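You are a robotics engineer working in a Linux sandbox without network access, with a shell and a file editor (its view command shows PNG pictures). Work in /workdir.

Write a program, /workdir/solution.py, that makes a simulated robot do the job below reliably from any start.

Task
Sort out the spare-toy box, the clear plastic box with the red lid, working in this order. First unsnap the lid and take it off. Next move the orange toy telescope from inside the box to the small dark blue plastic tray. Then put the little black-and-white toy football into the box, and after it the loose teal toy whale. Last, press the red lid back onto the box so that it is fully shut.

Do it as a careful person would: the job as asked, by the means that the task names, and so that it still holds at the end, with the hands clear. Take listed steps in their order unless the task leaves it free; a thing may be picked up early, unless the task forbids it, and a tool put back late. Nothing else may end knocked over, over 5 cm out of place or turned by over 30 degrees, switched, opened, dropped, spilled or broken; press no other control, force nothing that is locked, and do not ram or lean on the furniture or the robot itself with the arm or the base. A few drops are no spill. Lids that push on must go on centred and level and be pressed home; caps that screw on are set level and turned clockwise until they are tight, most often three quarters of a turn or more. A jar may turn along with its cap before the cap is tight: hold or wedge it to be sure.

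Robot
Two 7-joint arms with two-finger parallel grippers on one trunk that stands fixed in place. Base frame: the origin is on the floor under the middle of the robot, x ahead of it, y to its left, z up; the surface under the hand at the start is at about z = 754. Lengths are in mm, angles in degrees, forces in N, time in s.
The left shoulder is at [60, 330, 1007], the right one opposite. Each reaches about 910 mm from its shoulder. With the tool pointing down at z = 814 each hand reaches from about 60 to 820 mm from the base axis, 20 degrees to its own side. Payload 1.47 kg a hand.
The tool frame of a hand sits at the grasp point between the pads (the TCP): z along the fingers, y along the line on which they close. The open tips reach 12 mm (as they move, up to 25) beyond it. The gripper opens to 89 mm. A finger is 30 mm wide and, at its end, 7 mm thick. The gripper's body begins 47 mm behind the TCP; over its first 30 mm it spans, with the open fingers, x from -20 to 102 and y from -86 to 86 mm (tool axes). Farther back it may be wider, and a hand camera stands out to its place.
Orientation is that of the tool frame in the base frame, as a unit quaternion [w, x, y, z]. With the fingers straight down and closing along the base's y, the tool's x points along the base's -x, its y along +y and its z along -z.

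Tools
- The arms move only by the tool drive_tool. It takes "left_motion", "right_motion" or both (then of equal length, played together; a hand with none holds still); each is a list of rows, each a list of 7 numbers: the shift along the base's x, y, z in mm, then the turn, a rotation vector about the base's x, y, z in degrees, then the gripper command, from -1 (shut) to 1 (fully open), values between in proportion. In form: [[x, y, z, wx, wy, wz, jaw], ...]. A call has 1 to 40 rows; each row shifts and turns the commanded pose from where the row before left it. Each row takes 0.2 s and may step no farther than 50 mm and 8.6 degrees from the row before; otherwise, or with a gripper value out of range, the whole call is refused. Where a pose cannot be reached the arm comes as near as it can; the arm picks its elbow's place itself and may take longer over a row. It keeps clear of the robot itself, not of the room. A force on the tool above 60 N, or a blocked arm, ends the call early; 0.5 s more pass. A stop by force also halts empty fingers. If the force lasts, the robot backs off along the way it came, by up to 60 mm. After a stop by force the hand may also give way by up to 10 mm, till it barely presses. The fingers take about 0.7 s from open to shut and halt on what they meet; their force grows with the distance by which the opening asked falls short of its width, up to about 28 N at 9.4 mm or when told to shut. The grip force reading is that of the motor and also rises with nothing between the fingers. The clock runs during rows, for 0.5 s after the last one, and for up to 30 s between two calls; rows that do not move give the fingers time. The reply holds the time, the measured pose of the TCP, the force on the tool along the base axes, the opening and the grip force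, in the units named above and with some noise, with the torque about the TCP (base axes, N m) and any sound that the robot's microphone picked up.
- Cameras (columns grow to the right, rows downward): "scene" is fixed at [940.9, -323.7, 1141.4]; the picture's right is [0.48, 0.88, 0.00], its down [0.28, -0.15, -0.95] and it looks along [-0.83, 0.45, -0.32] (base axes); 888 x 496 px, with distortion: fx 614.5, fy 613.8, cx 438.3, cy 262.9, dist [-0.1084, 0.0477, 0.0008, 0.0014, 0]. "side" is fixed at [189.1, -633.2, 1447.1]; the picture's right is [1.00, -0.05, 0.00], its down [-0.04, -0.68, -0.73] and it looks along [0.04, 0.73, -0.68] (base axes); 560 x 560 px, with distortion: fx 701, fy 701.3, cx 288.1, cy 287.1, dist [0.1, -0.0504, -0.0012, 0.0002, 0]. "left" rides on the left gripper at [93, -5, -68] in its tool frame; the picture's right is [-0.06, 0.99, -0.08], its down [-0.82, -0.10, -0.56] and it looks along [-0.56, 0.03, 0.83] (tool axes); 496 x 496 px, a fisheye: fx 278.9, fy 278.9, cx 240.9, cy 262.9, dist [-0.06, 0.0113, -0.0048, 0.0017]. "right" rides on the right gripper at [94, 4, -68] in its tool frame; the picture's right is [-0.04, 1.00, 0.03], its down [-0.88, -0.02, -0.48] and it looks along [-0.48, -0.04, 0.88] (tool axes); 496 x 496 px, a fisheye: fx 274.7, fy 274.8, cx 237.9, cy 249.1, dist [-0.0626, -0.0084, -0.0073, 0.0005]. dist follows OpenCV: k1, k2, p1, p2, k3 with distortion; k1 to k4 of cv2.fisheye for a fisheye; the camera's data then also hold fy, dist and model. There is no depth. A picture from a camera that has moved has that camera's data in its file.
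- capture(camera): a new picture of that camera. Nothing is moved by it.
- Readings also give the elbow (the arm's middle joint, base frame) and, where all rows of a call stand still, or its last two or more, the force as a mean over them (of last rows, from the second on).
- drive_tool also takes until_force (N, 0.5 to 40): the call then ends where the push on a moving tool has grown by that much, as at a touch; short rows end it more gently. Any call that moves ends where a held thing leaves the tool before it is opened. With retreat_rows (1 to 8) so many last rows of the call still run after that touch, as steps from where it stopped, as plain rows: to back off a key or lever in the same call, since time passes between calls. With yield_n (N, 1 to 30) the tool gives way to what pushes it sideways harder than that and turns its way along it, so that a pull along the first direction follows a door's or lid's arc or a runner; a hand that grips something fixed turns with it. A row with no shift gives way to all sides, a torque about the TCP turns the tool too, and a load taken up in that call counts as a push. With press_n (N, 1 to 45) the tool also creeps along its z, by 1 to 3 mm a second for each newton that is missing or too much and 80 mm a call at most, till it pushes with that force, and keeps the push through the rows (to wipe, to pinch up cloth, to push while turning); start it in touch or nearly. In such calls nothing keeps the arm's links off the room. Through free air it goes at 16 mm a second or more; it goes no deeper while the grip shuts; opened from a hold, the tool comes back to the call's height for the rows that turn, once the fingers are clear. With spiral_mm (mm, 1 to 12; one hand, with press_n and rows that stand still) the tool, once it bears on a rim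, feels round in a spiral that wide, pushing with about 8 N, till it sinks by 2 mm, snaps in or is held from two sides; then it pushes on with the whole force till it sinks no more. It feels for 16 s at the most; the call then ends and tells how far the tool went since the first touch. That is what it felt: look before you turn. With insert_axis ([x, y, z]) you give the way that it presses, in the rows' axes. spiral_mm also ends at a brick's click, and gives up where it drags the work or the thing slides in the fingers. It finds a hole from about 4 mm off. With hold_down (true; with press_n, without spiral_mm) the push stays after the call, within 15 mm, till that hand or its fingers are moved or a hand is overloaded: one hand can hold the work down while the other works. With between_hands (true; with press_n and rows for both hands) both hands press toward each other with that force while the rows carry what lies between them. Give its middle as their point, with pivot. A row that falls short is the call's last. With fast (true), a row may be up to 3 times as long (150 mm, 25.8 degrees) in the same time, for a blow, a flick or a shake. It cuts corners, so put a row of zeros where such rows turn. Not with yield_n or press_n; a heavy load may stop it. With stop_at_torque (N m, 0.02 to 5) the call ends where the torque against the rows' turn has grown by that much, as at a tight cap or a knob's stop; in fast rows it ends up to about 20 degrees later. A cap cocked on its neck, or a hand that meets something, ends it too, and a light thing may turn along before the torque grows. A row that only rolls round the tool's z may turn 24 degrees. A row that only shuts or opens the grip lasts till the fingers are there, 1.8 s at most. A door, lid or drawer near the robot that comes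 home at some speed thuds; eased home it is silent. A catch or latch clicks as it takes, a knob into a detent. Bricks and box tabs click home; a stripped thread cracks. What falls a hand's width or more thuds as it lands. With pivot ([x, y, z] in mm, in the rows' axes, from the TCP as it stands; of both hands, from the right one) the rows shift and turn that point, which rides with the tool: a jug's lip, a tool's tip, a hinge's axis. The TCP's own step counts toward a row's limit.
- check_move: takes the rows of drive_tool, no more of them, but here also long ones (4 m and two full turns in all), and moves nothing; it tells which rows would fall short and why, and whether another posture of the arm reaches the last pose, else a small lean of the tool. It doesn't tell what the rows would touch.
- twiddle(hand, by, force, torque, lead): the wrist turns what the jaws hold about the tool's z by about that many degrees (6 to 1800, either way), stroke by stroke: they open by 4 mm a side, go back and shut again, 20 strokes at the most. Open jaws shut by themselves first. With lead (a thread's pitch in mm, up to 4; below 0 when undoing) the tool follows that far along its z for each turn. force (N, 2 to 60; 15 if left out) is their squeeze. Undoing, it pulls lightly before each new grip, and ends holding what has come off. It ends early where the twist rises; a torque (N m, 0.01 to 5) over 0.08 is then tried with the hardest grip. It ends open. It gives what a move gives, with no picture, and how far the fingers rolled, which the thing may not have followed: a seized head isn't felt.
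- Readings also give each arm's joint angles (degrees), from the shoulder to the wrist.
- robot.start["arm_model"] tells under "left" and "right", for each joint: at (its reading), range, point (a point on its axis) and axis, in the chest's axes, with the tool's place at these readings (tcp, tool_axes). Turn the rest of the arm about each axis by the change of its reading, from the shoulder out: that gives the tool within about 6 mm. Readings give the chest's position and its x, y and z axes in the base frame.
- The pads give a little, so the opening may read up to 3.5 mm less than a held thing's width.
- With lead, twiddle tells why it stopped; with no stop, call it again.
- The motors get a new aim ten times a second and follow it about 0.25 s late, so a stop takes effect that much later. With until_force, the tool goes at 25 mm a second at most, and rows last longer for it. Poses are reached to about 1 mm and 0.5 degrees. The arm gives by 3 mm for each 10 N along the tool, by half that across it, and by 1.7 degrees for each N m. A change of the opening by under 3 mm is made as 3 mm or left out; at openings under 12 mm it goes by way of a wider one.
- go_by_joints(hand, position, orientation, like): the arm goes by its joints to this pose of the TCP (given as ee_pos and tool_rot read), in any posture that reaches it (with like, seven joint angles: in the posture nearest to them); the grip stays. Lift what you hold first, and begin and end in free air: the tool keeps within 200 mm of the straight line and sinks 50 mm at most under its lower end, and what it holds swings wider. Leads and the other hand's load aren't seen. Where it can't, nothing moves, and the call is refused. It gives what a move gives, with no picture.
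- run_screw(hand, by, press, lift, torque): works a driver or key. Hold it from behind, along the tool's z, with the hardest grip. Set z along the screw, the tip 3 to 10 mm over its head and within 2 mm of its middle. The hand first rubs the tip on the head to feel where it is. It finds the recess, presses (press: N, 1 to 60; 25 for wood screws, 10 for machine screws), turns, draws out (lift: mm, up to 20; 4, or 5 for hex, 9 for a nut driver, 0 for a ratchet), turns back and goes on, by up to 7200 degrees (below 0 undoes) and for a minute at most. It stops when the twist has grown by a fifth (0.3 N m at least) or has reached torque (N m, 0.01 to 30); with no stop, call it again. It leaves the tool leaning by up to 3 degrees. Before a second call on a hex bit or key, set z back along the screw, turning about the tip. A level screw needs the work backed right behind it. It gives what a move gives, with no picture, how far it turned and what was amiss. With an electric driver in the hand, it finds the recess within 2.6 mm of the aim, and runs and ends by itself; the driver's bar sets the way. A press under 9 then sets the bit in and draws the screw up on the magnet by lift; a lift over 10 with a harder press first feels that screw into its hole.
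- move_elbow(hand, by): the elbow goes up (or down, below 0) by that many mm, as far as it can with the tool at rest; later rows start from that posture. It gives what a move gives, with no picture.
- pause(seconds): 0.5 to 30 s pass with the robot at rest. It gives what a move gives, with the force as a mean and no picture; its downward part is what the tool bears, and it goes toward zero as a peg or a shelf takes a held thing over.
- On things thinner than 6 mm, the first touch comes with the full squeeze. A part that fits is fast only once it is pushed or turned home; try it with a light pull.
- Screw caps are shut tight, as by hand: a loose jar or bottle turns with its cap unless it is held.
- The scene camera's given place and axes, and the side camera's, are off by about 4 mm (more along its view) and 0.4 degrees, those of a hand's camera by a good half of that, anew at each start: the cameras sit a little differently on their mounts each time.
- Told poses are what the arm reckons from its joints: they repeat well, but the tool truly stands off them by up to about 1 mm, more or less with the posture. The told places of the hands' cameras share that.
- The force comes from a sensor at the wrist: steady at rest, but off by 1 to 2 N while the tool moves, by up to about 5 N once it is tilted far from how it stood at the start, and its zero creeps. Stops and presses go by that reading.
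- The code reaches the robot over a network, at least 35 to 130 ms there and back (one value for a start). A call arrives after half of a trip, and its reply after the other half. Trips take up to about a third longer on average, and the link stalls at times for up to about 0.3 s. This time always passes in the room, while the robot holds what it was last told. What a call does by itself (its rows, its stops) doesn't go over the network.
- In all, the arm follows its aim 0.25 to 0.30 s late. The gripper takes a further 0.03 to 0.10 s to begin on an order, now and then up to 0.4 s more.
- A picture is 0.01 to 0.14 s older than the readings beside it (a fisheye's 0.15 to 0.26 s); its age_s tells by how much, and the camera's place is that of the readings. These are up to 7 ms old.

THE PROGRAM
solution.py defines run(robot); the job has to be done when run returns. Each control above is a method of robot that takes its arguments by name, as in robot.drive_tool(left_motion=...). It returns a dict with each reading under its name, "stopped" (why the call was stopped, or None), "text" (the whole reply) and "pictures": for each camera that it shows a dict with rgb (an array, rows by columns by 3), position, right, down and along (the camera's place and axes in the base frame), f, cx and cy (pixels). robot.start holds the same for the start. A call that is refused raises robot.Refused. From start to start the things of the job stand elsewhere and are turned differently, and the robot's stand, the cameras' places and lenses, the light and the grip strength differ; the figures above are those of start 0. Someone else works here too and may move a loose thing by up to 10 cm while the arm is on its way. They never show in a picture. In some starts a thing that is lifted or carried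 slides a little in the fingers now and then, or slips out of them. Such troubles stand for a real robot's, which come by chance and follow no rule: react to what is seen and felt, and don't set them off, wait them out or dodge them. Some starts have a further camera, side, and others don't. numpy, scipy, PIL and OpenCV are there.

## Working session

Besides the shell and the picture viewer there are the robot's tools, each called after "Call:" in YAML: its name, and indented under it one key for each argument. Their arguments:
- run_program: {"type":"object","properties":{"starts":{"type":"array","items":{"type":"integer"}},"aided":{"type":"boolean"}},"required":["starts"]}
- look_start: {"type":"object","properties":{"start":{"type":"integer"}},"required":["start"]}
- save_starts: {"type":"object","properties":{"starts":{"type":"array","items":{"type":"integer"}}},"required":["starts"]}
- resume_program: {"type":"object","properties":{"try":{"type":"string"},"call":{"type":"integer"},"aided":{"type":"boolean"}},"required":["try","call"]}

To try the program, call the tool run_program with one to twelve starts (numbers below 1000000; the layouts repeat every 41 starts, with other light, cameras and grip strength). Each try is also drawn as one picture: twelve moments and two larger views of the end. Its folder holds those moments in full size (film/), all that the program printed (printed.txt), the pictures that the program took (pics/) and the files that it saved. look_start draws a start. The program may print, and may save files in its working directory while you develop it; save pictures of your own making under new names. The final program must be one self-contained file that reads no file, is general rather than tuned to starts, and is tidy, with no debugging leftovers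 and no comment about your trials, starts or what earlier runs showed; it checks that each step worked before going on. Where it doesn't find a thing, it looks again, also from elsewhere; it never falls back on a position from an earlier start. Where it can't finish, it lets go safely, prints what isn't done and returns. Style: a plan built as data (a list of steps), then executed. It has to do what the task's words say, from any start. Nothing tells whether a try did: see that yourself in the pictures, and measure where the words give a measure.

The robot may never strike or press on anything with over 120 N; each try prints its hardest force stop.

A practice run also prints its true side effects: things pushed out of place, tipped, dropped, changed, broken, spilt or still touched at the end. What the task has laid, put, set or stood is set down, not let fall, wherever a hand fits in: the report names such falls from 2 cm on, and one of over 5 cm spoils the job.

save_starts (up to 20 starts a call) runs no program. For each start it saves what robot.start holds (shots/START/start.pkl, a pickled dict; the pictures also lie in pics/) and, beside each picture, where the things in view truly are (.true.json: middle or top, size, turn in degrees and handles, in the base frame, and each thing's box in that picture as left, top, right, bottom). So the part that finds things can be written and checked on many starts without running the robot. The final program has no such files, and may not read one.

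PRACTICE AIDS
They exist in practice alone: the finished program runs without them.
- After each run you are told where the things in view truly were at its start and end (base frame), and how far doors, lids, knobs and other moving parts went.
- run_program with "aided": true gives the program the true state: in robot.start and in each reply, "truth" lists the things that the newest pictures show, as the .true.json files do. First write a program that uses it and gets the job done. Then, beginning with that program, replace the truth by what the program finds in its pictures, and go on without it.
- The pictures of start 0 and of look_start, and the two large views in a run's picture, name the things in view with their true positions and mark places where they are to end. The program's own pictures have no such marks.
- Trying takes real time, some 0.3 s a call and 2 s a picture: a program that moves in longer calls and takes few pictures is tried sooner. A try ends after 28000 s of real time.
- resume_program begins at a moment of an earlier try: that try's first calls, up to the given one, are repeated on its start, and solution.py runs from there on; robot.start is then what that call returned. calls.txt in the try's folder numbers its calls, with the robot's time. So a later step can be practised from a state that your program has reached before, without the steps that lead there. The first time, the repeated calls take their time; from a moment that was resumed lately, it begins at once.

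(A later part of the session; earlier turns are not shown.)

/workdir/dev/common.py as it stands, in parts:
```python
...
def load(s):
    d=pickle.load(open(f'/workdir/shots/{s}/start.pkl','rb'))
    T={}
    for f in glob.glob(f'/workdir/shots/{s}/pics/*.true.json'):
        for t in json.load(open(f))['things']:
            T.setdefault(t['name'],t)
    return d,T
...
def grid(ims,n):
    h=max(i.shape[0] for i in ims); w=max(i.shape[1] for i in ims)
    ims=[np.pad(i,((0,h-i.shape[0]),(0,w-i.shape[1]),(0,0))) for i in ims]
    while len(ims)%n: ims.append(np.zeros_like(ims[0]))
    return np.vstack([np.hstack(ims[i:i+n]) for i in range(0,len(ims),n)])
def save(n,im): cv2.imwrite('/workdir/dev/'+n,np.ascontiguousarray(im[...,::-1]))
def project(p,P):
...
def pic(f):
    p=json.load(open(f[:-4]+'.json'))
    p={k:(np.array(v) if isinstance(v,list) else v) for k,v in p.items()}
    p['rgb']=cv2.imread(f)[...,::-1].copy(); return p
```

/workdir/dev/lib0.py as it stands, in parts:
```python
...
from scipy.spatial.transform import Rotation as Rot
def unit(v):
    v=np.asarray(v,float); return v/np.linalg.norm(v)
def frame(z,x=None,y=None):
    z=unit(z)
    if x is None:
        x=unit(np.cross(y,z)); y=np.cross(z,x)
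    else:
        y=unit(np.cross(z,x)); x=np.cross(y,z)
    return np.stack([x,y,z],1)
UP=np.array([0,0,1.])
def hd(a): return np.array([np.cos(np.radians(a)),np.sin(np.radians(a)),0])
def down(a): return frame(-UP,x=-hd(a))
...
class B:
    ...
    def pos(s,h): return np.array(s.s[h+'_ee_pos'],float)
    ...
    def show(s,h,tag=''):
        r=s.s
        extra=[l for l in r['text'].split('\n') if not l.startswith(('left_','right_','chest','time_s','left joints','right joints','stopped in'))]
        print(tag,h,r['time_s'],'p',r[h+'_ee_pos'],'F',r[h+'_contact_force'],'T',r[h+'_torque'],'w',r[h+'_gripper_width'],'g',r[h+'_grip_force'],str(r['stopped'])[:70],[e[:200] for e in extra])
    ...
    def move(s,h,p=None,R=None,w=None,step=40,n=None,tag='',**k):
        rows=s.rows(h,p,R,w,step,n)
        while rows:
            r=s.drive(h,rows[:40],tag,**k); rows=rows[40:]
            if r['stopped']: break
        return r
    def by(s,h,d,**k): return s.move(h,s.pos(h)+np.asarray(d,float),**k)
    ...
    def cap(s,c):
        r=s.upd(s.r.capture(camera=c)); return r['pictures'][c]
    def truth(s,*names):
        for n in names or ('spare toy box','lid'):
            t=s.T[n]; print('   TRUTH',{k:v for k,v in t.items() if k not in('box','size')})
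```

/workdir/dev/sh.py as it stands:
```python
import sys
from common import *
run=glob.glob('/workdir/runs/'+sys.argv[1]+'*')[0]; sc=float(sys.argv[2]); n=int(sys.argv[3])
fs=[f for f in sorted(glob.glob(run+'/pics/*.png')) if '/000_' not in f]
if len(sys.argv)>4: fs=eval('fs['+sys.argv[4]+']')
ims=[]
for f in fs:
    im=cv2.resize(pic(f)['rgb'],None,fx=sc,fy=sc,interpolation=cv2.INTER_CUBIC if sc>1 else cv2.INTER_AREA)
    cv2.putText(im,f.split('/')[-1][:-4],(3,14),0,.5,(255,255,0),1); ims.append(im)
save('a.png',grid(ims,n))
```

```bash
cd /workdir/dev; cat >> common.py <<'E'
def ray(p,u,v):
    K=np.array([[p['f'],0,p['cx']],[0,p['fy'],p['cy']],[0,0,1.]])
    pts=np.array([[[u,v]]],float)
    n=(cv2.fisheye.undistortPoints(pts,K,np.array(p['dist'],float)) if p['model']=='fisheye' else cv2.undistortPoints(pts,K,np.array(p['dist'],float)))[0,0]
    d=n[0]*p['right']+n[1]*p['down']+p['along']; return d/np.linalg.norm(d)
def onz(p,u,v,z):
    d=ray(p,u,v); return p['position']+d*(z-p['position'][2])/d[2]
def plane(p,o,a,b,ra,rb,res):
    A,B=np.meshgrid(np.arange(*ra,res),np.arange(*rb,res))
    u,v=project(p,np.array(o)+A[...,None]*a+B[...,None]*b)
    im=cv2.remap(p['rgb'],u.astype('f'),v.astype('f'),cv2.INTER_CUBIC)
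    for x in range(int(np.ceil(ra[0]/10))*10,ra[1],10):
        for y in range(int(np.ceil(rb[0]/10))*10,rb[1],10):
            cv2.circle(im,(int((x-ra[0])/res),int((y-rb[0])/res)),2 if x%50==0 and y%50==0 else 0,(0,255,0),-1)
    return im
E
python3 -c "
from common import *
from lib0 import *
d,T=load(0); p=d['pictures']['scene']
print('post',onz(p,322,279,740),onz(p,305,272,740),onz(p,337,272,740),'lbase',onz(p,518,276,740), onz(p,484,276,740))
print('platform',onz(p,35,398,740),onz(p,200,360,740))
c=np.array([442,119,759.]);u=hd(-7);v=hd(83)
R='/workdir/runs/003_start6/pics/'
ims=[plane(pic(R+'009_left.png'),c,u,v,(-110,110),(-70,70),.33),plane(pic(R+'064_left.png'),c,u,v,(-110,110),(-70,70),.33),plane(pic(R+'003_left.png'),c+UP*65,u,v,(-110,110),(-70,70),.33),plane(pic(R+'005_left.png'),c+UP*65,u,v,(-110,110),(-70,70),.33)]
d,T=load(8);t=T['lid'];c=np.array(t['centre']);c[2]=750;u=hd(t['yaw']);v=hd(t['yaw']+90)
ims.append(plane(d['pictures']['scene'],c-u*86,v,-UP,(-110,110),(-100,40),.33))
d,T=load(9);t=T['lid'];c=np.array(t['centre']);c[2]=754;u=hd(t['yaw']);v=hd(t['yaw']+90)
ims.append(plane(d['pictures']['scene'],c+v*25,u,-UP,(-110,110),(-100,40),.33))
save('a.png',grid(ims,2))
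ims=[]
for s,h,a in [(10,'left',0),(9,'right',0),(15,'right',90),(8,'right',90)]:
    d,T=load(s); ims.append(plane(d['pictures']['scene'],d[h+'_ee_pos'],hd(a),-UP,(-140,110),(-230,40),.6))
save('b.png',grid(ims,4))
"
```

```text
post [-141.82622962   10.99340347  740.        ] [-197.81527078   -5.91944688  740.        ] [-167.06377752   50.61932434  740.        ] lbase [ 24.74572156 352.97738473 740.        ] [ -7.08820795 294.69107754 740.        ]
platform [ 113.79972137 -462.64072134  740.        ] [ 101.8395693  -252.68503544  740.        ]
```

View /workdir/dev/a.png

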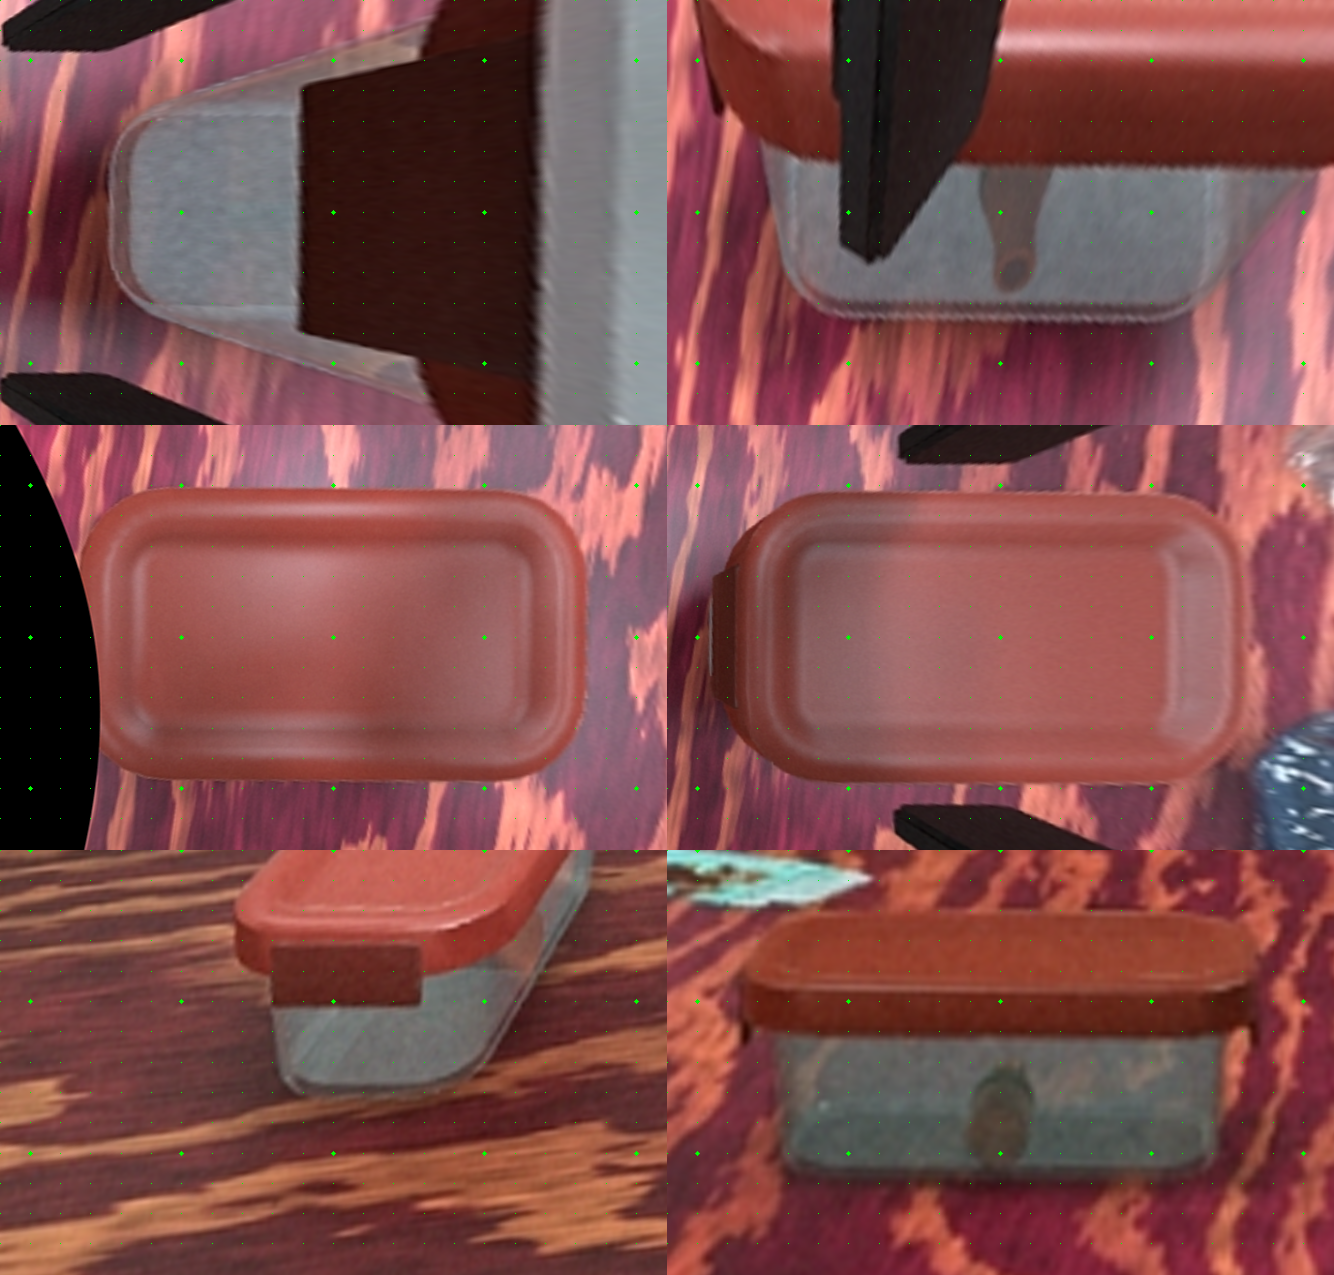

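View /workdir/dev/b.png

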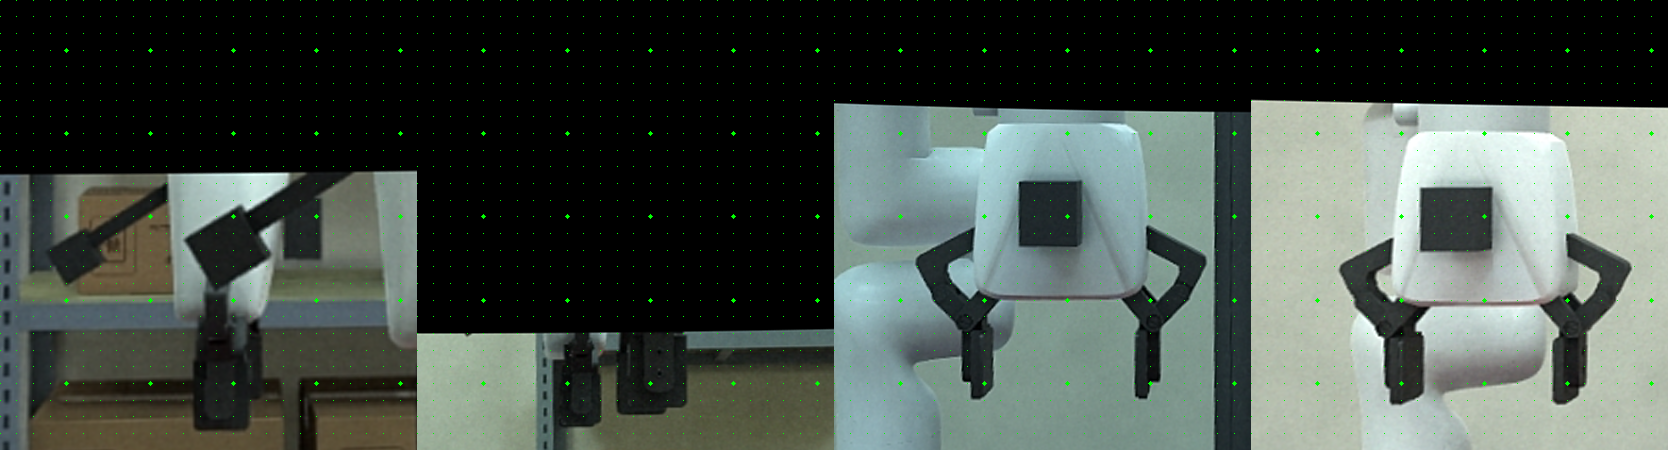

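```bash
cd /workdir/dev; cat >> lib0.py <<'E'
from scipy.optimize import least_squares
class Kin:
    def __init__(s,m,chest):
        s.at=np.array(m['at']); s.lim=np.array(m['range']); s.pt=np.array(m['point'])+chest; s.ax=np.array(m['axis']); s.tcp=np.array(m['tcp'])+chest; s.R0=np.array(m['tool_axes']).T
    def fk(s,q):
        Rs=Rot.from_rotvec(s.ax*np.radians(q-s.at)[:,None]).as_matrix()
        R=np.eye(3); t=np.zeros(3); P=[]
        for Ri,p in zip(Rs,s.pt):
            P.append(R@p+t); t=t+R@(p-Ri@p); R=R@Ri
        return R@s.tcp+t,R@s.R0,np.array(P)
    def ik(s,p,R,q0,w=.02):
        def f(q):
            a,b,P=s.fk(q)
            return np.r_[a-p,200*Rot.from_matrix(b@R.T).as_rotvec(),w*(q-q0)]
        r=least_squares(f,np.clip(q0,s.lim[:,0]+3,s.lim[:,1]-3),bounds=(s.lim[:,0]+2,s.lim[:,1]-2))
        return r.x,np.linalg.norm(r.fun[:6])
def tilted(a,th): return frame(hd(a)*np.cos(np.radians(th))-UP*np.sin(np.radians(th)),y=hd(a+90))
E
python3 -c "
from common import *
from lib0 import *
np.set_printoptions(precision=0,suppress=True,linewidth=200)
d,T=load(6); k=Kin(d['arm_model']['right'],np.array(d['chest position']))
for c,a in [((442,119),-7),((359,164),14),((392,20),-14),((570,208),-11),((442,130),-23),((428,160),22),((373,51),-8)]:
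    c=np.array([*c,759.]); p=c-hd(a)*50+UP*22
    q=k.at.copy(); p0=k.tcp
    for t in np.linspace(0,1,25)[1:]:
        q,e=k.ik(p0+(p-hd(a)*55+UP*60-p0)*t,tilted(a*t,90-72*t),q)
    print(c,a,'pre',q,round(e,1))
    q,e=k.ik(p,tilted(a,18),q); P=k.fk(q)[2]
    print('     ',q,round(e,1),P[3],P[4])
"
```

```text
[442. 119. 759.] -7 pre [ 71.  33.  13. 115. -85.  80. -33.] 0.0
      [ 68.  42.   9. 111. -92.  75. -29.] 0.0 [ 141. -109. 1189.] [175. 115. 921.]
[359. 164. 759.] 14 pre [ 67.  25.  24. 131. -99.  77. -28.] 0.0
      [  65.   37.   19.  125. -109.   75.  -24.] 0.0 [ 135. -128. 1212.] [111.  70. 923.]
[392.  20. 759.] -14 pre [ 65.  27.  25. 128. -77.  88. -25.] 0.0
      [ 62.  35.  19. 126. -86.  84. -19.] 0.0 [ 145. -137. 1217.] [131.  59. 926.]
[570. 208. 759.] -11 pre [ 76.  54.  -7.  79. -76.  69. -51.] 0.0
      [ 72.  64.  -9.  72. -79.  64. -49.] 0.0 [ 158.  -61. 1091.] [295. 203. 905.]
[442. 130. 759.] -23 pre [ 79.  48.   6.  89. -70.  90. -41.] 0.0
      [ 75.  53.   4.  89. -73.  84. -37.] 0.0 [ 128.  -73. 1140.] [180. 192. 915.]
[428. 160. 759.] 22 pre [  59.   20.   18.  138. -118.   64.  -25.] 0.0
      [  57.   34.   13.  128. -127.   65.  -21.] 0.0 [ 162. -150. 1221.] [194.  37. 925.]
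[373.  51. 759.] -8 pre [ 66.  27.  26. 129. -80.  88. -25.] 0.0
      [ 63.  36.  21. 127. -89.  84. -20.] 0.0 [ 139. -133. 1216.] [109.  62. 925.]
```

```bash
cd /workdir/dev; cat > e3.py <<'E'
def run(robot):
    b=B(robot); b.cap('left'); L=b.T['lid']; c=np.array(L['centre']); a=(L['yaw']+90)%180-90; u=hd(a); v=hd(a+90)
    z0=b.T['spare toy box']['foot_top_z'][0]; c[2]=z0
    h='left'
    b.move(h,c+UP*200+v*60+u*40,down(a+90))
    b.move(h,c+UP*130+v*43+u*20,down(a+179),w=24); print(b.s['left_joint angles'])
    R=tilted(a,18)
    b.move('right',c-u*115+UP*170,R); print(b.s['right_joint angles'])
    b.move('right',c-u*115+UP*30,R)
    b.move('right',c-u*100+UP*23,R)
    b.move('right',c-u*53+UP*22,R,step=5); print(b.s['right_joint angles'])
    b.cap('right'); b.truth()
    b.move('right',w=0)
    b.cap('right'); b.truth()
    b.move(h,c+UP*100+v*43-u*15,down(a+180),step=10)
    b.by(h,-UP*20,step=1.5,until_force=2,tag='touch')
    b.move(h,w=0,tag='shut')
    b.cap('scene');b.truth()
    for i in range(10):
        b.by(h,UP*2,n=2); b.show('right','      ')
    b.cap('left'); b.cap('right'); b.truth()
E
cat lib0.py e3.py > ../solution.py
```

```text
(no output)
```

Call:
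resume_program:
  try: "003_start6"
  call: 1
  aided: true

```text
start 6: the program ran to its end; ended at 34 s after 26 calls; force stops 0; side effects: spares box is still touched; spares box/cap is still touched; picture: runs/005_start6/film.png
truly, at the start (base frame, mm): spare toy box middle [442.0, 119.0, 789.0], turned 173.0 degrees; toy telescope middle [442.0, 119.0, 773.0], turned 83.0 degrees; toy tray top [360.0, -126.0, 763.0], turned 166.0 degrees; toy football middle [412.0, -257.0, 767.0], turned -27.0 degrees; spares box top [442.0, 119.0, 763.0], turned 173.0 degrees; toy whale middle [517.0, -102.0, 766.0], turned 149.0 degrees; lid middle [442.0, 119.0, 818.0], turned 173.0 degrees; small tray middle [360.0, -126.0, 771.0], turned 166.0 degrees; ink-stained blank top left dust flap middle [596.0, 405.0, 760.0], turned to -0.0 degrees (shut -30.0, open 110.0); ink-stained blank top lid tab middle [566.0, 437.0, 759.0], turned to 0.0 degrees (shut 0.0, open 90.0); wrapped card stack middle [730.0, 250.0, 792.0], turned 164.0 degrees; wrapped card stack middle [738.0, 170.0, 792.0], turned -107.0 degrees; wrapped card stack middle [730.0, 249.0, 783.0], turned 165.0 degrees; ink-stained blank top lid middle [579.0, 442.0, 759.0], turned to 90.0 degrees (shut 0.0, open 100.0); wrapped card stack middle [738.0, 169.0, 783.0], turned -106.0 degrees; wrapped card stack middle [730.0, 250.0, 774.0], turned 164.0 degrees
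truly, at the end (base frame, mm): spare toy box middle [442.0, 119.0, 789.0], turned 173.0 degrees; toy telescope middle [442.0, 119.0, 773.0], turned 83.0 degrees; toy tray top [360.0, -126.0, 763.0], turned 166.0 degrees; toy football middle [412.0, -257.0, 767.0], turned -27.0 degrees; spares box top [442.0, 119.0, 763.0], turned 173.0 degrees; toy whale middle [517.0, -102.0, 766.0], turned 149.0 degrees; lid middle [442.0, 119.0, 839.0], turned 173.0 degrees; small tray middle [360.0, -126.0, 771.0], turned 166.0 degrees; ink-stained blank top left dust flap middle [596.0, 405.0, 760.0], turned to -0.0 degrees (shut -30.0, open 110.0); wrapped card stack middle [738.0, 170.0, 792.0], turned -107.0 degrees; wrapped card stack middle [738.0, 169.0, 783.0], turned -106.0 degrees; wrapped card stack middle [730.0, 250.0, 792.0], turned 164.0 degrees; wrapped card stack middle [738.0, 170.0, 774.0], turned -107.0 degrees; wrapped card stack middle [730.0, 249.0, 783.0], turned 165.0 degrees; wrapped card stack middle [738.0, 169.0, 765.0], turned -106.0 degrees; ink-stained blank top lid tab middle [566.0, 437.0, 759.0], turned to 0.0 degrees (shut 0.0, open 90.0)
truly, parts that move: ink-stained blank top left dust flap turns from -30 (shut) to 110 (open) degrees: -0 at the start, -0 to -0 on the way, -0 at the end; ink-stained blank top lid tab turns from 0 (shut) to 90 (open) degrees: 0 at the start, 0 to 0 on the way, 0 at the end; ink-stained blank top lid turns from 0 (shut) to 100 (open) degrees: 90 at the start, 90 to 90 on the way, 90 at the end
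, 119.0, 789.0], 'yaw': 173.0, 'tilt': 0, 'foot_top_z': [759.0, 820.0]}
   TRUTH {'name': 'lid', 'centre': [442.0, 119.0, 818.0], 'yaw': 173.0, 'tilt': 0, 'foot_top_z': [810.0, 827.0]}
 left 24.2 p [432.3, 163.6, 848.4] F [-0.1, -0.2, -2.9] T [0.09, -0.05, 0.06] w 12.0 g 19.3 None []
       right 24.2 p [386.8, 126.4, 780.3] F [-1.7, -2.8, -0.9] T [0.17, -0.44, 0.39] w 77.6 g 19.8 None []
 left 25.2 p [433.4, 162.6, 851.8] F [-1.1, 0.1, -0.1] T [0.03, 0.05, -0.03] w 12.0 g 19.6 None ['heard: pop']
       right 25.2 p [386.8, 125.3, 779.6] F [-1.7, -4.3, -0.7] T [0.19, -0.45, 0.43] w 77.6 g 19.8 None ['heard: pop']
 left 26.3 p [432.8, 163.6, 852.9] F [0.1, -0.1, -0.4] T [0.03, 0.0, 0.01] w 12.0 g 20.4 None []
       right 26.3 p [386.8, 126.0, 779.8] F [-1.7, -3.6, -1.9] T [0.16, -0.35, 0.44] w 77.6 g 19.8 None []
 left 27.3 p [433.0, 163.6, 855.1] F [-0.1, -0.1, -0.2] T [0.04, -0.01, 0.0] w 12.0 g 19.6 None []
       right 27.3 p [386.8, 126.0, 779.8] F [-1.8, -3.3, -2.1] T [0.16, -0.34, 0.45] w 77.6 g 19.9 None []
 left 28.4 p [433.5, 163.4, 856.8] F [-0.4, 0.2, -0.2] T [0.04, -0.01, -0.02] w 12.0 g 20.3 None []
       right 28.4 p [386.9, 126.0, 779.8] F [-2.0, -3.5, -2.2] T [0.18, -0.34, 0.47] w 77.6 g 19.8 None []
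 left 29.4 p [433.4, 163.4, 859.1] F [-0.1, 0.0, -0.4] T [0.01, -0.02, 0.0] w 12.0 g 20.4 None []
       right 29.4 p [386.9, 126.0, 779.8] F [-2.0, -3.3, -2.2] T [0.15, -0.37, 0.45] w 77.6 g 19.8 None []
 left 30.5 p [432.8, 162.4, 861.1] F [-0.2, 0.1, -0.4] T [0.01, -0.02, 0.0] w 12.0 g 20.3 None []
       right 30.5 p [386.9, 126.0, 779.8] F [-1.8, -3.3, -2.2] T [0.15, -0.36, 0.45] w 77.6 g 19.4 None []
 left 31.5 p [432.8, 162.7, 863.1] F [-0.1, -0.1, -0.4] T [0.03, -0.01, 0.0] w 12.0 g 19.8 None []
       right 31.5 p [386.9, 126.0, 779.8] F [-1.8, -3.2, -2.3] T [0.15, -0.38, 0.45] w 77.6 g 19.6 None []
 left 32.6 p [432.5, 162.8, 864.9] F [0.0, -0.3, -0.3] T [0.06, 0.01, -0.01] w 12.0 g 19.8 None []
       right 32.6 p [386.9, 126.0, 779.8] F [-1.7, -3.3, -2.1] T [0.16, -0.34, 0.45] w 77.6 g 20.2 None []
 left 33.6 p [432.7, 162.7, 867.8] F [0.0, -0.1, -0.2] T [0.03, 0.0, 0.0] w 12.0 g 19.8 None []
       right 33.6 p [386.9, 126.0, 779.8] F [-1.9, -3.2, -2.3] T [0.16, -0.37, 0.46] w 77.6 g 19.6 None []
   TRUTH {'name': 'spare toy box', 'centre': [442.0, 119.0, 789.0], 'yaw': 173.0, 'tilt': 0, 'foot_top_z': [759.0, 820.0]}
   TRUTH {'name': 'lid', 'centre': [442.0, 119.0, 839.0], 'yaw': 173.0, 'tilt': 1, 'foot_top_z': [830.0, 848.0]}
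```

```bash
cd /workdir/dev; head -c 2300 /workdir/runs/005*/printed.txt; python3 sh.py 005 1 3
```

```text
 left 4.8 p [489.6, 173.8, 958.5] F [-0.1, 0.2, 0.1] T [-0.03, -0.01, 0.0] w 88.8 g 0.1 None []
 left 7.8 p [466.2, 159.6, 888.9] F [0.0, 0.0, -0.1] T [0.02, 0.02, 0.0] w 24.1 g 0.1 None []
[57.7, 0.3, -34.9, 130.3, -0.1, 49.3, 14.7]
 right 10.9 p [328.1, 133.0, 928.7] F [-1.5, -3.2, -2.4] T [0.11, -0.43, 0.49] w 88.8 g 0.0 None []
[53.0, 25.2, 35.3, 116.6, -85.5, 89.0, -41.6]
 right 12.3 p [327.6, 133.3, 789.6] F [-1.8, -3.2, -2.4] T [0.12, -0.44, 0.49] w 88.8 g 0.0 None []
 right 13.2 p [342.8, 131.2, 782.1] F [-1.6, -3.0, -2.5] T [0.11, -0.44, 0.45] w 88.8 g 0.1 None []
 right 15.8 p [386.5, 126.0, 779.9] F [-4.7, -2.4, -3.8] T [0.13, -0.34, 0.46] w 88.8 g 0.0 None []
[54.0, 44.8, 25.3, 111.7, -98.6, 84.2, -29.5]
   TRUTH {'name': 'spare toy box', 'centre': [442.0, 119.0, 789.0], 'yaw': 173.0, 'tilt': 0, 'foot_top_z': [759.0, 819.0]}
   TRUTH {'name': 'lid', 'centre': [442.0, 119.0, 818.0], 'yaw': 173.0, 'tilt': 0, 'foot_top_z': [810.0, 827.0]}
 right 17.5 p [386.7, 125.9, 779.9] F [-5.7, -4.4, -2.0] T [0.11, -0.08, 0.65] w 77.6 g 20.3 None []
   TRUTH {'name': 'spare toy box', 'centre': [442.0, 119.0, 789.0], 'yaw': 173.0, 'tilt': 0, 'foot_top_z': [759.0, 820.0]}
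   TRUTH {'name': 'lid', 'centre': [442.0, 119.0, 818.0], 'yaw': 173.0, 'tilt': 0, 'foot_top_z': [810.0, 827.0]}
 left 19.3 p [432.7, 163.1, 859.4] F [-0.1, 0.0, -0.1] T [0.0, -0.01, 0.0] w 24.1 g 0.0 None []
touch left 22.0 p [432.4, 162.7, 847.5] F [-0.1, -0.1, 0.4] T [0.02, -0.03, 0.01] w 24.1 g 0.1 stopped in row 10 (left hand): the force on the tool changed by as muc []
shut left 23.0 p [432.9, 163.4, 847.5] F [-0.9, -0.8, 0.1] T [-0.01, 0.0, 0.01] w 12.0 g 19.3 None []
   TRUTH {'name': 'spare toy box', 'centre': [442.0, 119.0, 789.0], 'yaw': 173.0, 'tilt': 0, 'foot_top_z': [759.0, 820.0]}
   TRUTH {'name': 'lid', 'centre': [442.0, 119.0, 818.0], 'yaw': 173.0, 'tilt': 0, 'foot_top_z': [810.0, 827.0]}
 left 24.2 p [432.3, 163.6, 848.4] F [-0.1, -0.2, -2.9] T [0.09, -0.05, 0.06] w 12.0 g 19.3 None []
       right 24.2 p [386.8, 126.4, 780.3] F [-1.7, -2.8, -0.9] T [0.17, -0.44, 0.39] w 77.6 g 19.8 None []
 left 25.2 p [433.4, 162.6, 851.8] F [-1.1, 0.1, -0.1] T [0.03, 0.05, -0.03] w 12.0 g 19.6 None ['heard: pop']
       right 25.2 p [386.8, 125.3, 779.6] F [-1.7, -4.3, -0.7] T [0.19, -0.45, 0
```

View /workdir/dev/a.png

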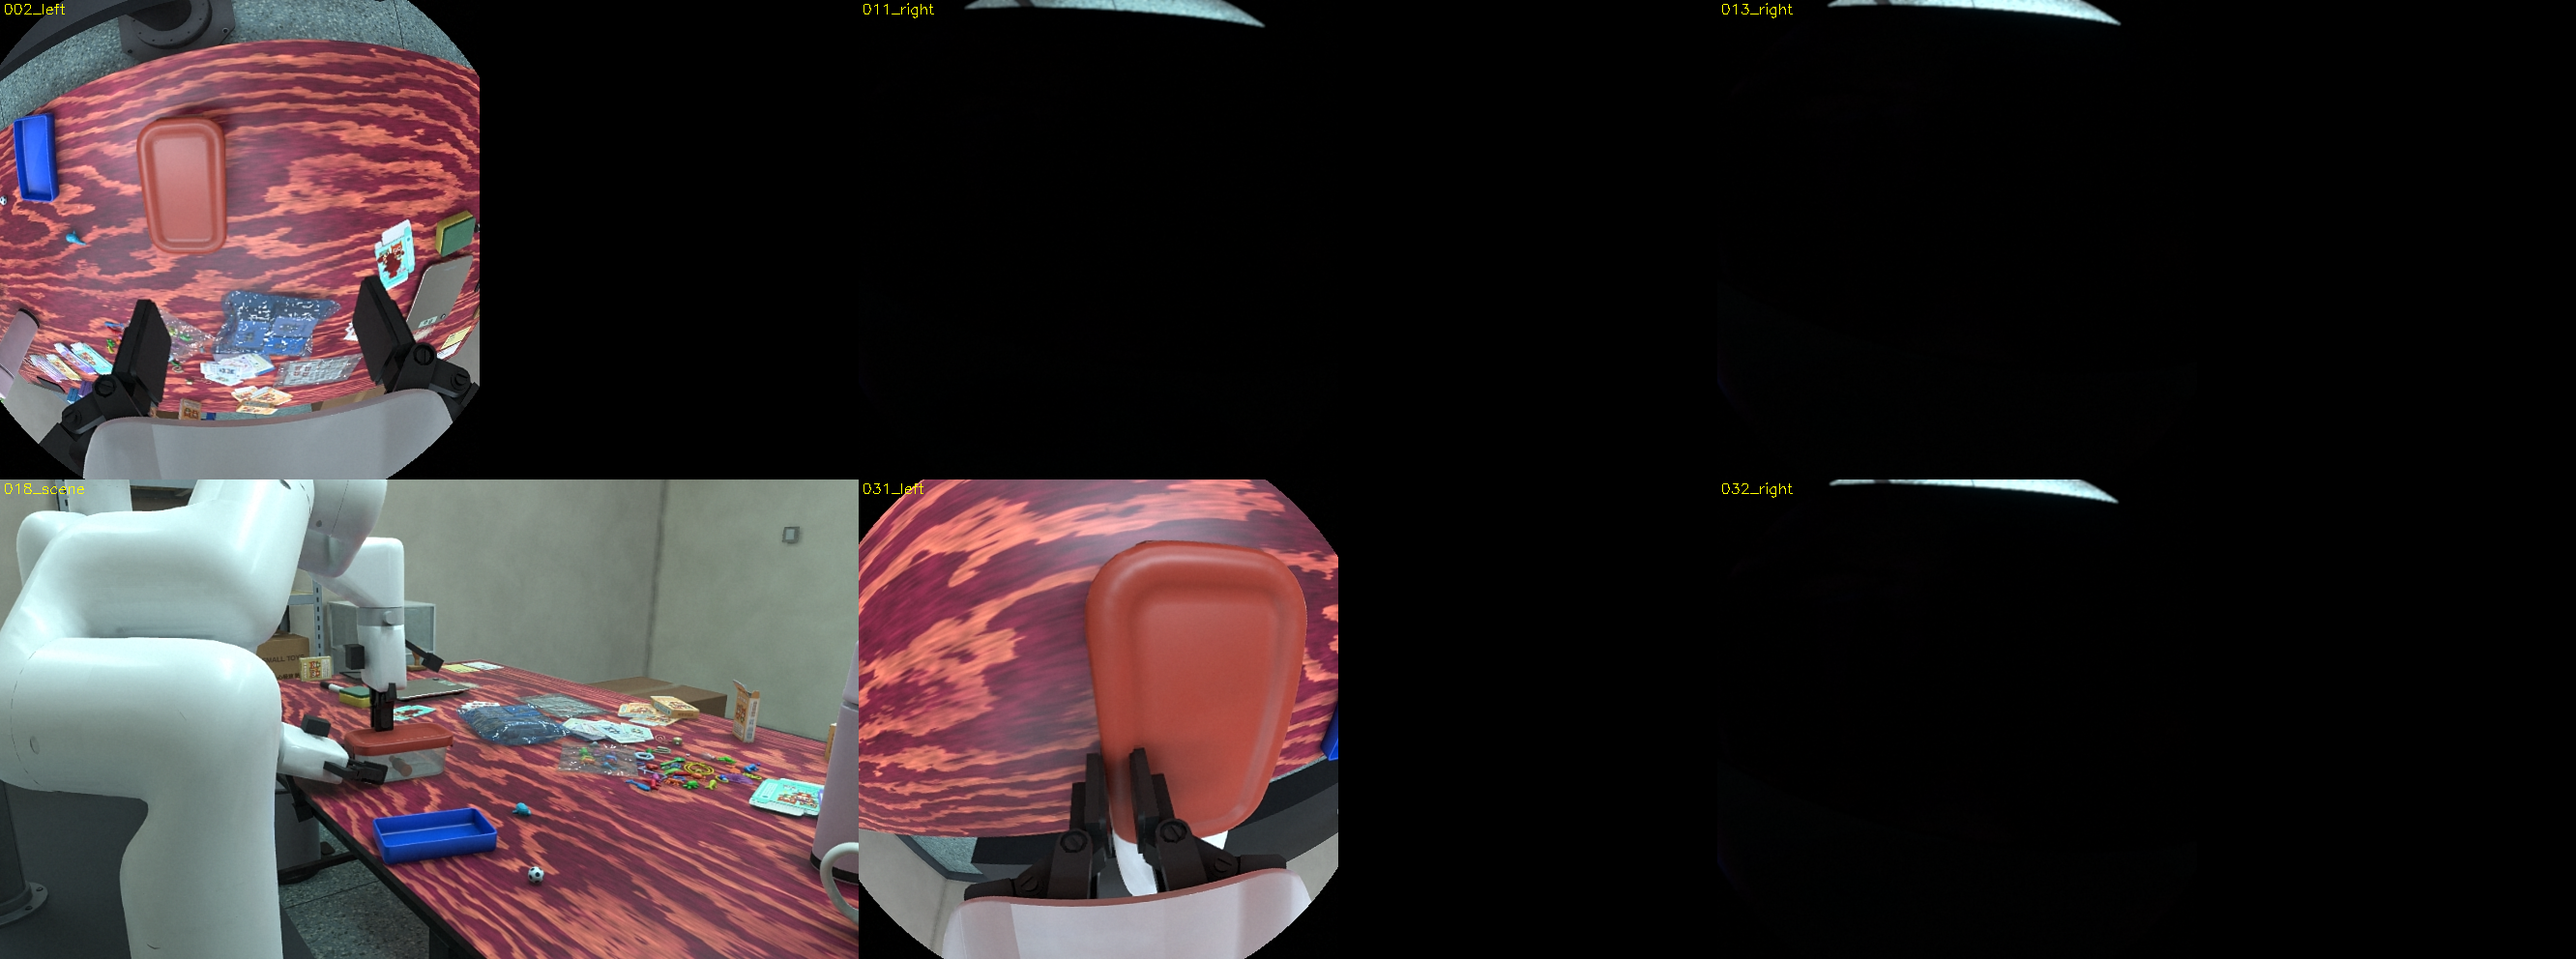

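```bash
cd /workdir/dev; sed -i 's/y=hd(a+90))$/y=hd(a-90))/' lib0.py; python3 - <<'E'
s=open('lib0.py').read()
s=s.replace("def unit(v):","import builtins\ndef print(*a):\n    with open('log.txt','a') as f: builtins.print(*a,file=f)\ndef unit(v):",1)
s=s.replace("{k:v for k,v in t.items() if k not in('box','size')}","*[v for k,v in t.items() if k not in('box','size')]")
open('lib0.py','w').write(s)
E
cat > e4.py <<'E'
def run(robot):
    b=B(robot); b.cap('left'); L=b.T['lid']; c=np.array(L['centre']); a=(L['yaw']+90)%180-90; u=hd(a); v=hd(a+90)
    z0=b.T['spare toy box']['foot_top_z'][0]; c[2]=z0
    h='left'
    b.move(h,c+UP*160+u*90,down(a)); b.cap(h)
    b.move(h,c+UP*160+v*90,down(a+90)); b.cap(h)
    b.move(h,c+UP*160-u*60,down(a+179),w=26); b.cap(h)
    b.move(h,c+UP*96+v*43,down(a+180),step=20)
    b.by(h,-UP*20,step=1.5,until_force=2,tag='touch')
    b.move(h,w=0,tag='shut'); g=b.pos(h); b.cap(h)
    b.move('right',[330,-200,1000],down(-90))
    b.move('right',[330,-150,950],down(-179)); print(b.s['right_joint angles'])
    R=tilted(a,22)
    b.move('right',c-u*115-v*120+UP*110,R); print(b.s['right_joint angles'])
    b.move('right',c-u*115+UP*90,R); print(b.s['right_joint angles'])
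    b.move('right',c-u*110+UP*24,R,step=10); b.cap('right')
    b.move('right',c-u*58+UP*24,R,step=8); print(b.s['right_joint angles'])
    b.cap('right'); b.truth()
    b.move('right',w=0)
    b.cap('scene');b.truth()
    b.by(h,UP*8,n=8); b.show('right')
    b.by(h,UP*22,n=3)
    b.by(h,v*125); b.cap(h)
    b.by(h,-UP*70)
    b.by(h,-UP*20,step=1.5,until_force=2,tag='lid down'); g2=b.pos(h)
    b.move(h,w=26); b.by(h,UP*90); b.cap(h); b.truth()
    b.move('right',w=89)
    b.move('right',c-u*115+UP*30,R,step=15)
    b.move('right',c-u*115+UP*110,R)
    b.move('right',[330,-150,950],down(-179))
    b.move(h,c+UP*130-u*60,down(a+180),w=89); b.cap(h)
    b.move(h,c+UP*105+v*43,down(a+180),w=26); b.cap(h); b.truth()
    b.move(h,g2+UP*60); b.move(h,g2+UP*8)
    b.by(h,-UP*20,step=1.5,until_force=2,tag='touch')
    b.move(h,w=0,tag='shut')
    b.by(h,UP*80); b.move(h,g+UP*22); b.cap(h); b.truth()
    b.by(h,-UP*30,step=1.5,until_force=3,tag='on box'); b.cap(h); b.truth()
    b.move(h,w=26); b.cap('scene'); b.truth()
    b.by(h,UP*15); b.move(h,c+UP*105,w=0)
    b.by(h,-UP*30,step=1.5,until_force=2,tag='touch')
    for i in range(6): b.by(h,-UP*1.5,n=2)
    b.cap('scene'); b.truth()
E
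cat lib0.py e4.py > ../solution.py
```

```text
(no output)
```

Call:
resume_program:
  try: "003_start6"
  call: 1
  aided: true

```text
start 6: the program ran to its end; ended at 83 s after 59 calls; force stops 0; side effects: the hand isn't clear of toy telescope; picture: runs/006_start6/film.png
truly, at the start (base frame, mm): spare toy box middle [442.0, 119.0, 789.0], turned 173.0 degrees; toy telescope middle [442.0, 119.0, 773.0], turned 83.0 degrees; toy tray top [360.0, -126.0, 763.0], turned 166.0 degrees; toy football middle [412.0, -257.0, 767.0], turned -27.0 degrees; spares box top [442.0, 119.0, 763.0], turned 173.0 degrees; toy whale middle [517.0, -102.0, 766.0], turned 149.0 degrees; lid middle [442.0, 119.0, 818.0], turned 173.0 degrees; small tray middle [360.0, -126.0, 771.0], turned 166.0 degrees; ink-stained blank top left dust flap middle [596.0, 405.0, 760.0], turned to -0.0 degrees (shut -30.0, open 110.0); ink-stained blank top lid tab middle [566.0, 437.0, 759.0], turned to 0.0 degrees (shut 0.0, open 90.0); wrapped card stack middle [730.0, 250.0, 792.0], turned 164.0 degrees; wrapped card stack middle [738.0, 170.0, 792.0], turned -107.0 degrees; wrapped card stack middle [730.0, 249.0, 783.0], turned 165.0 degrees; ink-stained blank top lid middle [579.0, 442.0, 759.0], turned to 90.0 degrees (shut 0.0, open 100.0); wrapped card stack middle [738.0, 169.0, 783.0], turned -106.0 degrees; wrapped card stack middle [730.0, 250.0, 774.0], turned 164.0 degrees
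truly, at the end (base frame, mm): spare toy box middle [442.0, 119.0, 789.0], turned 173.0 degrees; toy telescope middle [442.0, 119.0, 773.0], turned 83.0 degrees; toy tray top [360.0, -126.0, 763.0], turned 166.0 degrees; toy football middle [412.0, -257.0, 767.0], turned -27.0 degrees; spares box top [442.0, 119.0, 763.0], turned 173.0 degrees; toy whale middle [517.0, -102.0, 766.0], turned 149.0 degrees; lid middle [470.0, 242.0, 772.0], turned -175.0 degrees; small tray middle [360.0, -126.0, 771.0], turned 166.0 degrees; wrapped card stack middle [738.0, 170.0, 792.0], turned -107.0 degrees; wrapped card stack middle [738.0, 169.0, 783.0], turned -106.0 degrees; wrapped card stack middle [738.0, 170.0, 774.0], turned -107.0 degrees; wrapped card stack middle [738.0, 169.0, 765.0], turned -106.0 degrees; wrapped card stack middle [730.0, 250.0, 792.0], turned 164.0 degrees; wrapped card stack middle [730.0, 249.0, 783.0], turned 165.0 degrees; wrapped card stack middle [730.0, 250.0, 774.0], turned 164.0 degrees; wrapped card stack middle [729.0, 249.0, 765.0], turned 165.0 degrees
truly, parts that move: ink-stained blank top left dust flap turns from -30 (shut) to 110 (open) degrees: -0 at the start, -0 to -0 on the way, -0 at the end; ink-stained blank top lid tab turns from 0 (shut) to 90 (open) degrees: 0 at the start, 0 to 0 on the way, 0 at the end; ink-stained blank top lid turns from 0 (shut) to 100 (open) degrees: 90 at the start, 90 to 90 on the way, 90 at the end; ink-stained blank top right dust flap turns from -30 (shut) to 110 (open) degrees: 0 at the start, 0 to 0 on the way, 0 at the end; ink-stained blank barcode panel turns from 1 (shut) to 179 (open) degrees: 3 at the start, 3 to 3 on the way, 3 at the end; ink-stained blank front panel turns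 from 1 (shut) to 179 (open) degrees: 3 at the start, 3 to 3 on the way, 3 at the end; ink-stained blank side panel turns from 3 (shut) to 90 (open) degrees: 3 at the start, 3 to 3 on the way, 3 at the end
```

```bash
cd /workdir/dev; ls ../runs/006*; cat $(find /workdir/runs/006* -name log.txt) | sed 's/stopped in row.*as mu.\?/TOUCH/; s/None \[\]//; s/, / /g'; python3 sh.py 006 0.8 4
```

```text
calls.txt
film
film.png
log.txt
pics
printed.txt
solution.py
 left 3.6 p [530.9 109.2 919.7] F [0.4 0.1 0.1] T [-0.02 0.05 0.0] w 88.8 g 0.1 
 left 6.7 p [453.1 208.0 917.8] F [-0.1 -0.6 -0.3] T [0.09 -0.01 0.0] w 88.8 g 0.0 
 left 9.9 p [382.5 126.6 919.0] F [0.2 0.1 0.1] T [0.0 0.02 -0.01] w 25.5 g 0.1 
 left 12.4 p [446.2 160.6 855.1] F [0.0 -0.2 0.0] T [0.04 0.0 0.01] w 26.0 g 0.2 
touch left 14.6 p [446.7 160.7 847.5] F [0.0 -0.1 0.4] T [0.02 0.02 0.01] w 26.0 g 0.1 TOUCHh []
shut left 15.6 p [446.7 160.4 848.0] F [-0.3 -0.7 1.6] T [-0.01 -0.01 0.0] w 12.0 g 19.8 
 right 18.8 p [329.9 -200.1 999.9] F [0.5 0.1 -0.1] T [0.0 0.05 0.01] w 88.8 g 0.1 
 right 21.8 p [329.9 -149.3 949.4] F [0.0 0.1 0.1] T [-0.02 -0.02 0.0] w 88.8 g 0.0 
[14.0 -29.1 18.0 145.8 9.6 62.4 24.8]
 right 24.3 p [313.2 13.0 869.5] F [-1.0 -2.9 -2.1] T [0.14 -0.36 0.43] w 88.8 g 0.0 
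[-15.3 -67.9 100.2 148.7 -3.7 24.0 100.0]
 right 26.8 p [328.0 133.6 848.7] F [-1.7 -2.8 -1.8] T [0.15 -0.37 0.43] w 88.8 g 0.0 
[-52.1 -42.7 127.7 118.7 -52.4 47.0 132.5]
 right 28.8 p [332.7 131.4 783.3] F [-1.5 -2.9 -2.2] T [0.14 -0.39 0.42] w 88.8 g 0.1 
 right 31.0 p [384.5 126.3 783.1] F [-1.5 -2.7 -2.1] T [0.12 -0.38 0.39] w 88.8 g 0.1 
[-61.6 -54.5 129.8 114.8 -53.6 37.2 137.7]
   TRUTH spare toy box [442.0 118.0 789.0] 173.0 0 [759.0 819.0]
   TRUTH lid [442.0 118.0 818.0] 173.0 0 [810.0 827.0]
 right 32.7 p [384.2 126.2 783.6] F [-1.8 -3.1 -2.1] T [0.29 -0.53 0.47] w 78.4 g 19.5 
   TRUTH spare toy box [442.0 119.0 789.0] 173.0 0 [759.0 819.0]
   TRUTH lid [442.0 119.0 818.0] 173.0 0 [810.0 827.0]
 left 35.9 p [445.8 161.4 855.2] F [0.4 -0.4 -0.4] T [0.03 -0.03 0.02] w 12.0 g 20.2 None ['heard: pop']
 right 35.9 p [384.1 126.5 783.5] F [-2.1 -2.9 -2.0] T [0.15 -0.4 0.4] w 78.4 g 20.2 None ['heard: pop']
 left 37.1 p [446.8 161.4 877.5] F [0.0 -0.1 -0.4] T [0.03 -0.01 0.0] w 12.0 g 20.1 
 left 39.4 p [462.0 284.4 877.0] F [0.0 -0.3 -0.4] T [0.05 -0.01 0.01] w 12.0 g 19.5 
 left 40.5 p [462.3 285.3 807.6] F [0.2 -0.4 -0.4] T [0.07 0.02 0.0] w 12.0 g 19.9 
lid down left 41.6 p [462.0 285.0 806.6] F [-0.2 -0.1 0.7] T [0.03 0.06 0.0] w 12.0 g 20.1 TOUCHh []
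 left 42.7 p [462.0 285.1 806.5] F [-0.1 -0.1 -0.2] T [0.0 -0.01 0.0] w 26.0 g 0.0 
 left 43.9 p [461.4 285.3 897.3] F [-0.4 -0.3 -0.1] T [0.04 -0.05 0.0] w 26.0 g 0.0 
   TRUTH spare toy box [442.0 119.0 789.0] 173.0 0 [759.0 819.0]
   TRUTH lid [457.0 243.0 772.0] 174.0 3 [759.0 786.0]
 right 45.1 p [384.3 126.2 783.5] F [-1.5 -2.8 -2.2] T [0.14 -0.38 0.41] w 88.8 g 0.1 
 right 46.5 p [328.0 132.7 789.1] F [-1.4 -3.2 -2.0] T [0.16 -0.38 0.47] w 88.8 g 0.0 
 right 47.6 p [327.8 132.5 869.0] F [-1.3 -3.2 -2.2] T [0.16 -0.39 0.47] w 88.8 g 0.0 
 right 50.0 p [328.8 -149.4 950.2] F [-0.1 0.1 -0.1] T [-0.03 -0.04 -0.02] w 88.8 g 0.1 
 left 52.5 p [382.4 127.1 888.7] F [-0.1 -0.1 -0.1] T [0.02 -0.03 0.0] w 88.8 g 0.1 
 left 55.0 p [447.4 161.2 863.9] F [-0.1 -0.1 0.0] T [0.02 -0.01 0.01] w 25.5 g 0.0 
   TRUTH spare toy box [442.0 119.0 789.0] 173.0 0 [759.0 819.0]
   TRUTH lid [457.0 243.0 772.0] 174.0 3 [759.0 786.0]
 left 56.6 p [462.0 285.9 866.8] F [0.3 0.1 0.2] T [0.02 0.02 0.0] w 25.5 g 0.1 
 left 57.7 p [461.5 284.6 814.0] F [-0.3 0.2 -0.2] T [-0.04 -0.04 0.01] w 25.5 g 0.1 
touch left 60.5 p [461.6 284.0 802.3] F [-0.1 0.0 0.3] T [0.01 0.0 0.01] w 25.5 g 0.0 TOUCH []
shut left 61.5 p [462.2 283.7 804.2] F [-0.3 -0.7 2.9] T [-0.19 0.23 0.05] w 12.0 g 19.7 
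 left 62.6 p [461.5 283.9 882.2] F [-0.2 -0.2 -0.9] T [0.03 -0.04 0.0] w 12.0 g 20.2 
 left 63.4 p [456.2 237.1 877.9] F [-0.2 -0.1 -0.1] T [0.01 -0.03 -0.01] w 0.0 g 17.6 stopped in row 2 (left hand): the held thing left the tool; the comman []
   TRUTH spare toy box [442.0 119.0 789.0] 173.0 0 [759.0 819.0]
   TRUTH lid [470.0 242.0 772.0] -175.0 3 [759.0 786.0]
on box left 68.2 p [456.1 236.7 847.7] F [-0.1 -0.2 0.0] T [0.03 -0.01 0.0] w 0.0 g 16.3 
   TRUTH spare toy box [442.0 119.0 789.0] 173.0 0 [759.0 819.0]
   TRUTH lid [470.0 242.0 772.0] -175.0 3 [759.0 786.0]
 left 69.3 p [456.1 236.7 847.7] F [-0.1 -0.4 -0.1] T [0.05 -0.02 0.01] w 26.0 g 0.1 
   TRUTH spare toy box [442.0 119.0 789.0] 173.0 0 [759.0 819.0]
   TRUTH lid [470.0 242.0 772.0] -175.0 3 [759.0 786.0]
 left 70.3 p [456.1 237.6 863.4] F [0.1 -0.3 0.1] T [0.04 0.0 0.0] w 26.0 g 0.0 
 left 71.7 p [442.0 118.1 863.1] F [-0.1 -0.1 -0.1] T [0.02 -0.01 0.0] w 0.0 g 16.1 
touch left 76.3 p [441.7 117.8 833.4] F [-0.2 -0.2 0.0] T [0.03 -0.04 0.0] w 0.0 g 16.1 
 left 77.4 p [442.7 119.0 831.6] F [-0.1 -0.2 -0.2] T [0.02 -0.03 0.01] w 0.0 g 16.2 
 left 78.4 p [442.5 118.7 830.3] F [-0.2 -0.1 -0.2] T [0.02 -0.03 0.01] w 0.0 g 16.5 
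 left 79.5 p [442.4 118.9 828.1] F [-0.2 -0.1 -0.1] T [0.02 -0.04 0.0] w 0.0 g 16.6 
 left 80.5 p [442.4 118.9 827.3] F [-0.3 -0.1 0.0] T [0.02 -0.05 0.0] w 0.0 g 16.3 
 left 81.7 p [442.4 118.9 825.4] F [-0.3 -0.2 -0.1] T [0.03 -0.05 0.01] w 0.0 g 16.2 
 left 82.8 p [441.9 117.9 823.5] F [-0.1 0.0 -0.1] T [-0.01 -0.02 0.02] w 0.0 g 16.3 
   TRUTH spare toy box [442.0 119.0 789.0] 173.0 0 [759.0 819.0]
   TRUTH lid [470.0 242.0 772.0] -175.0 3 [759.0 786.0]
```

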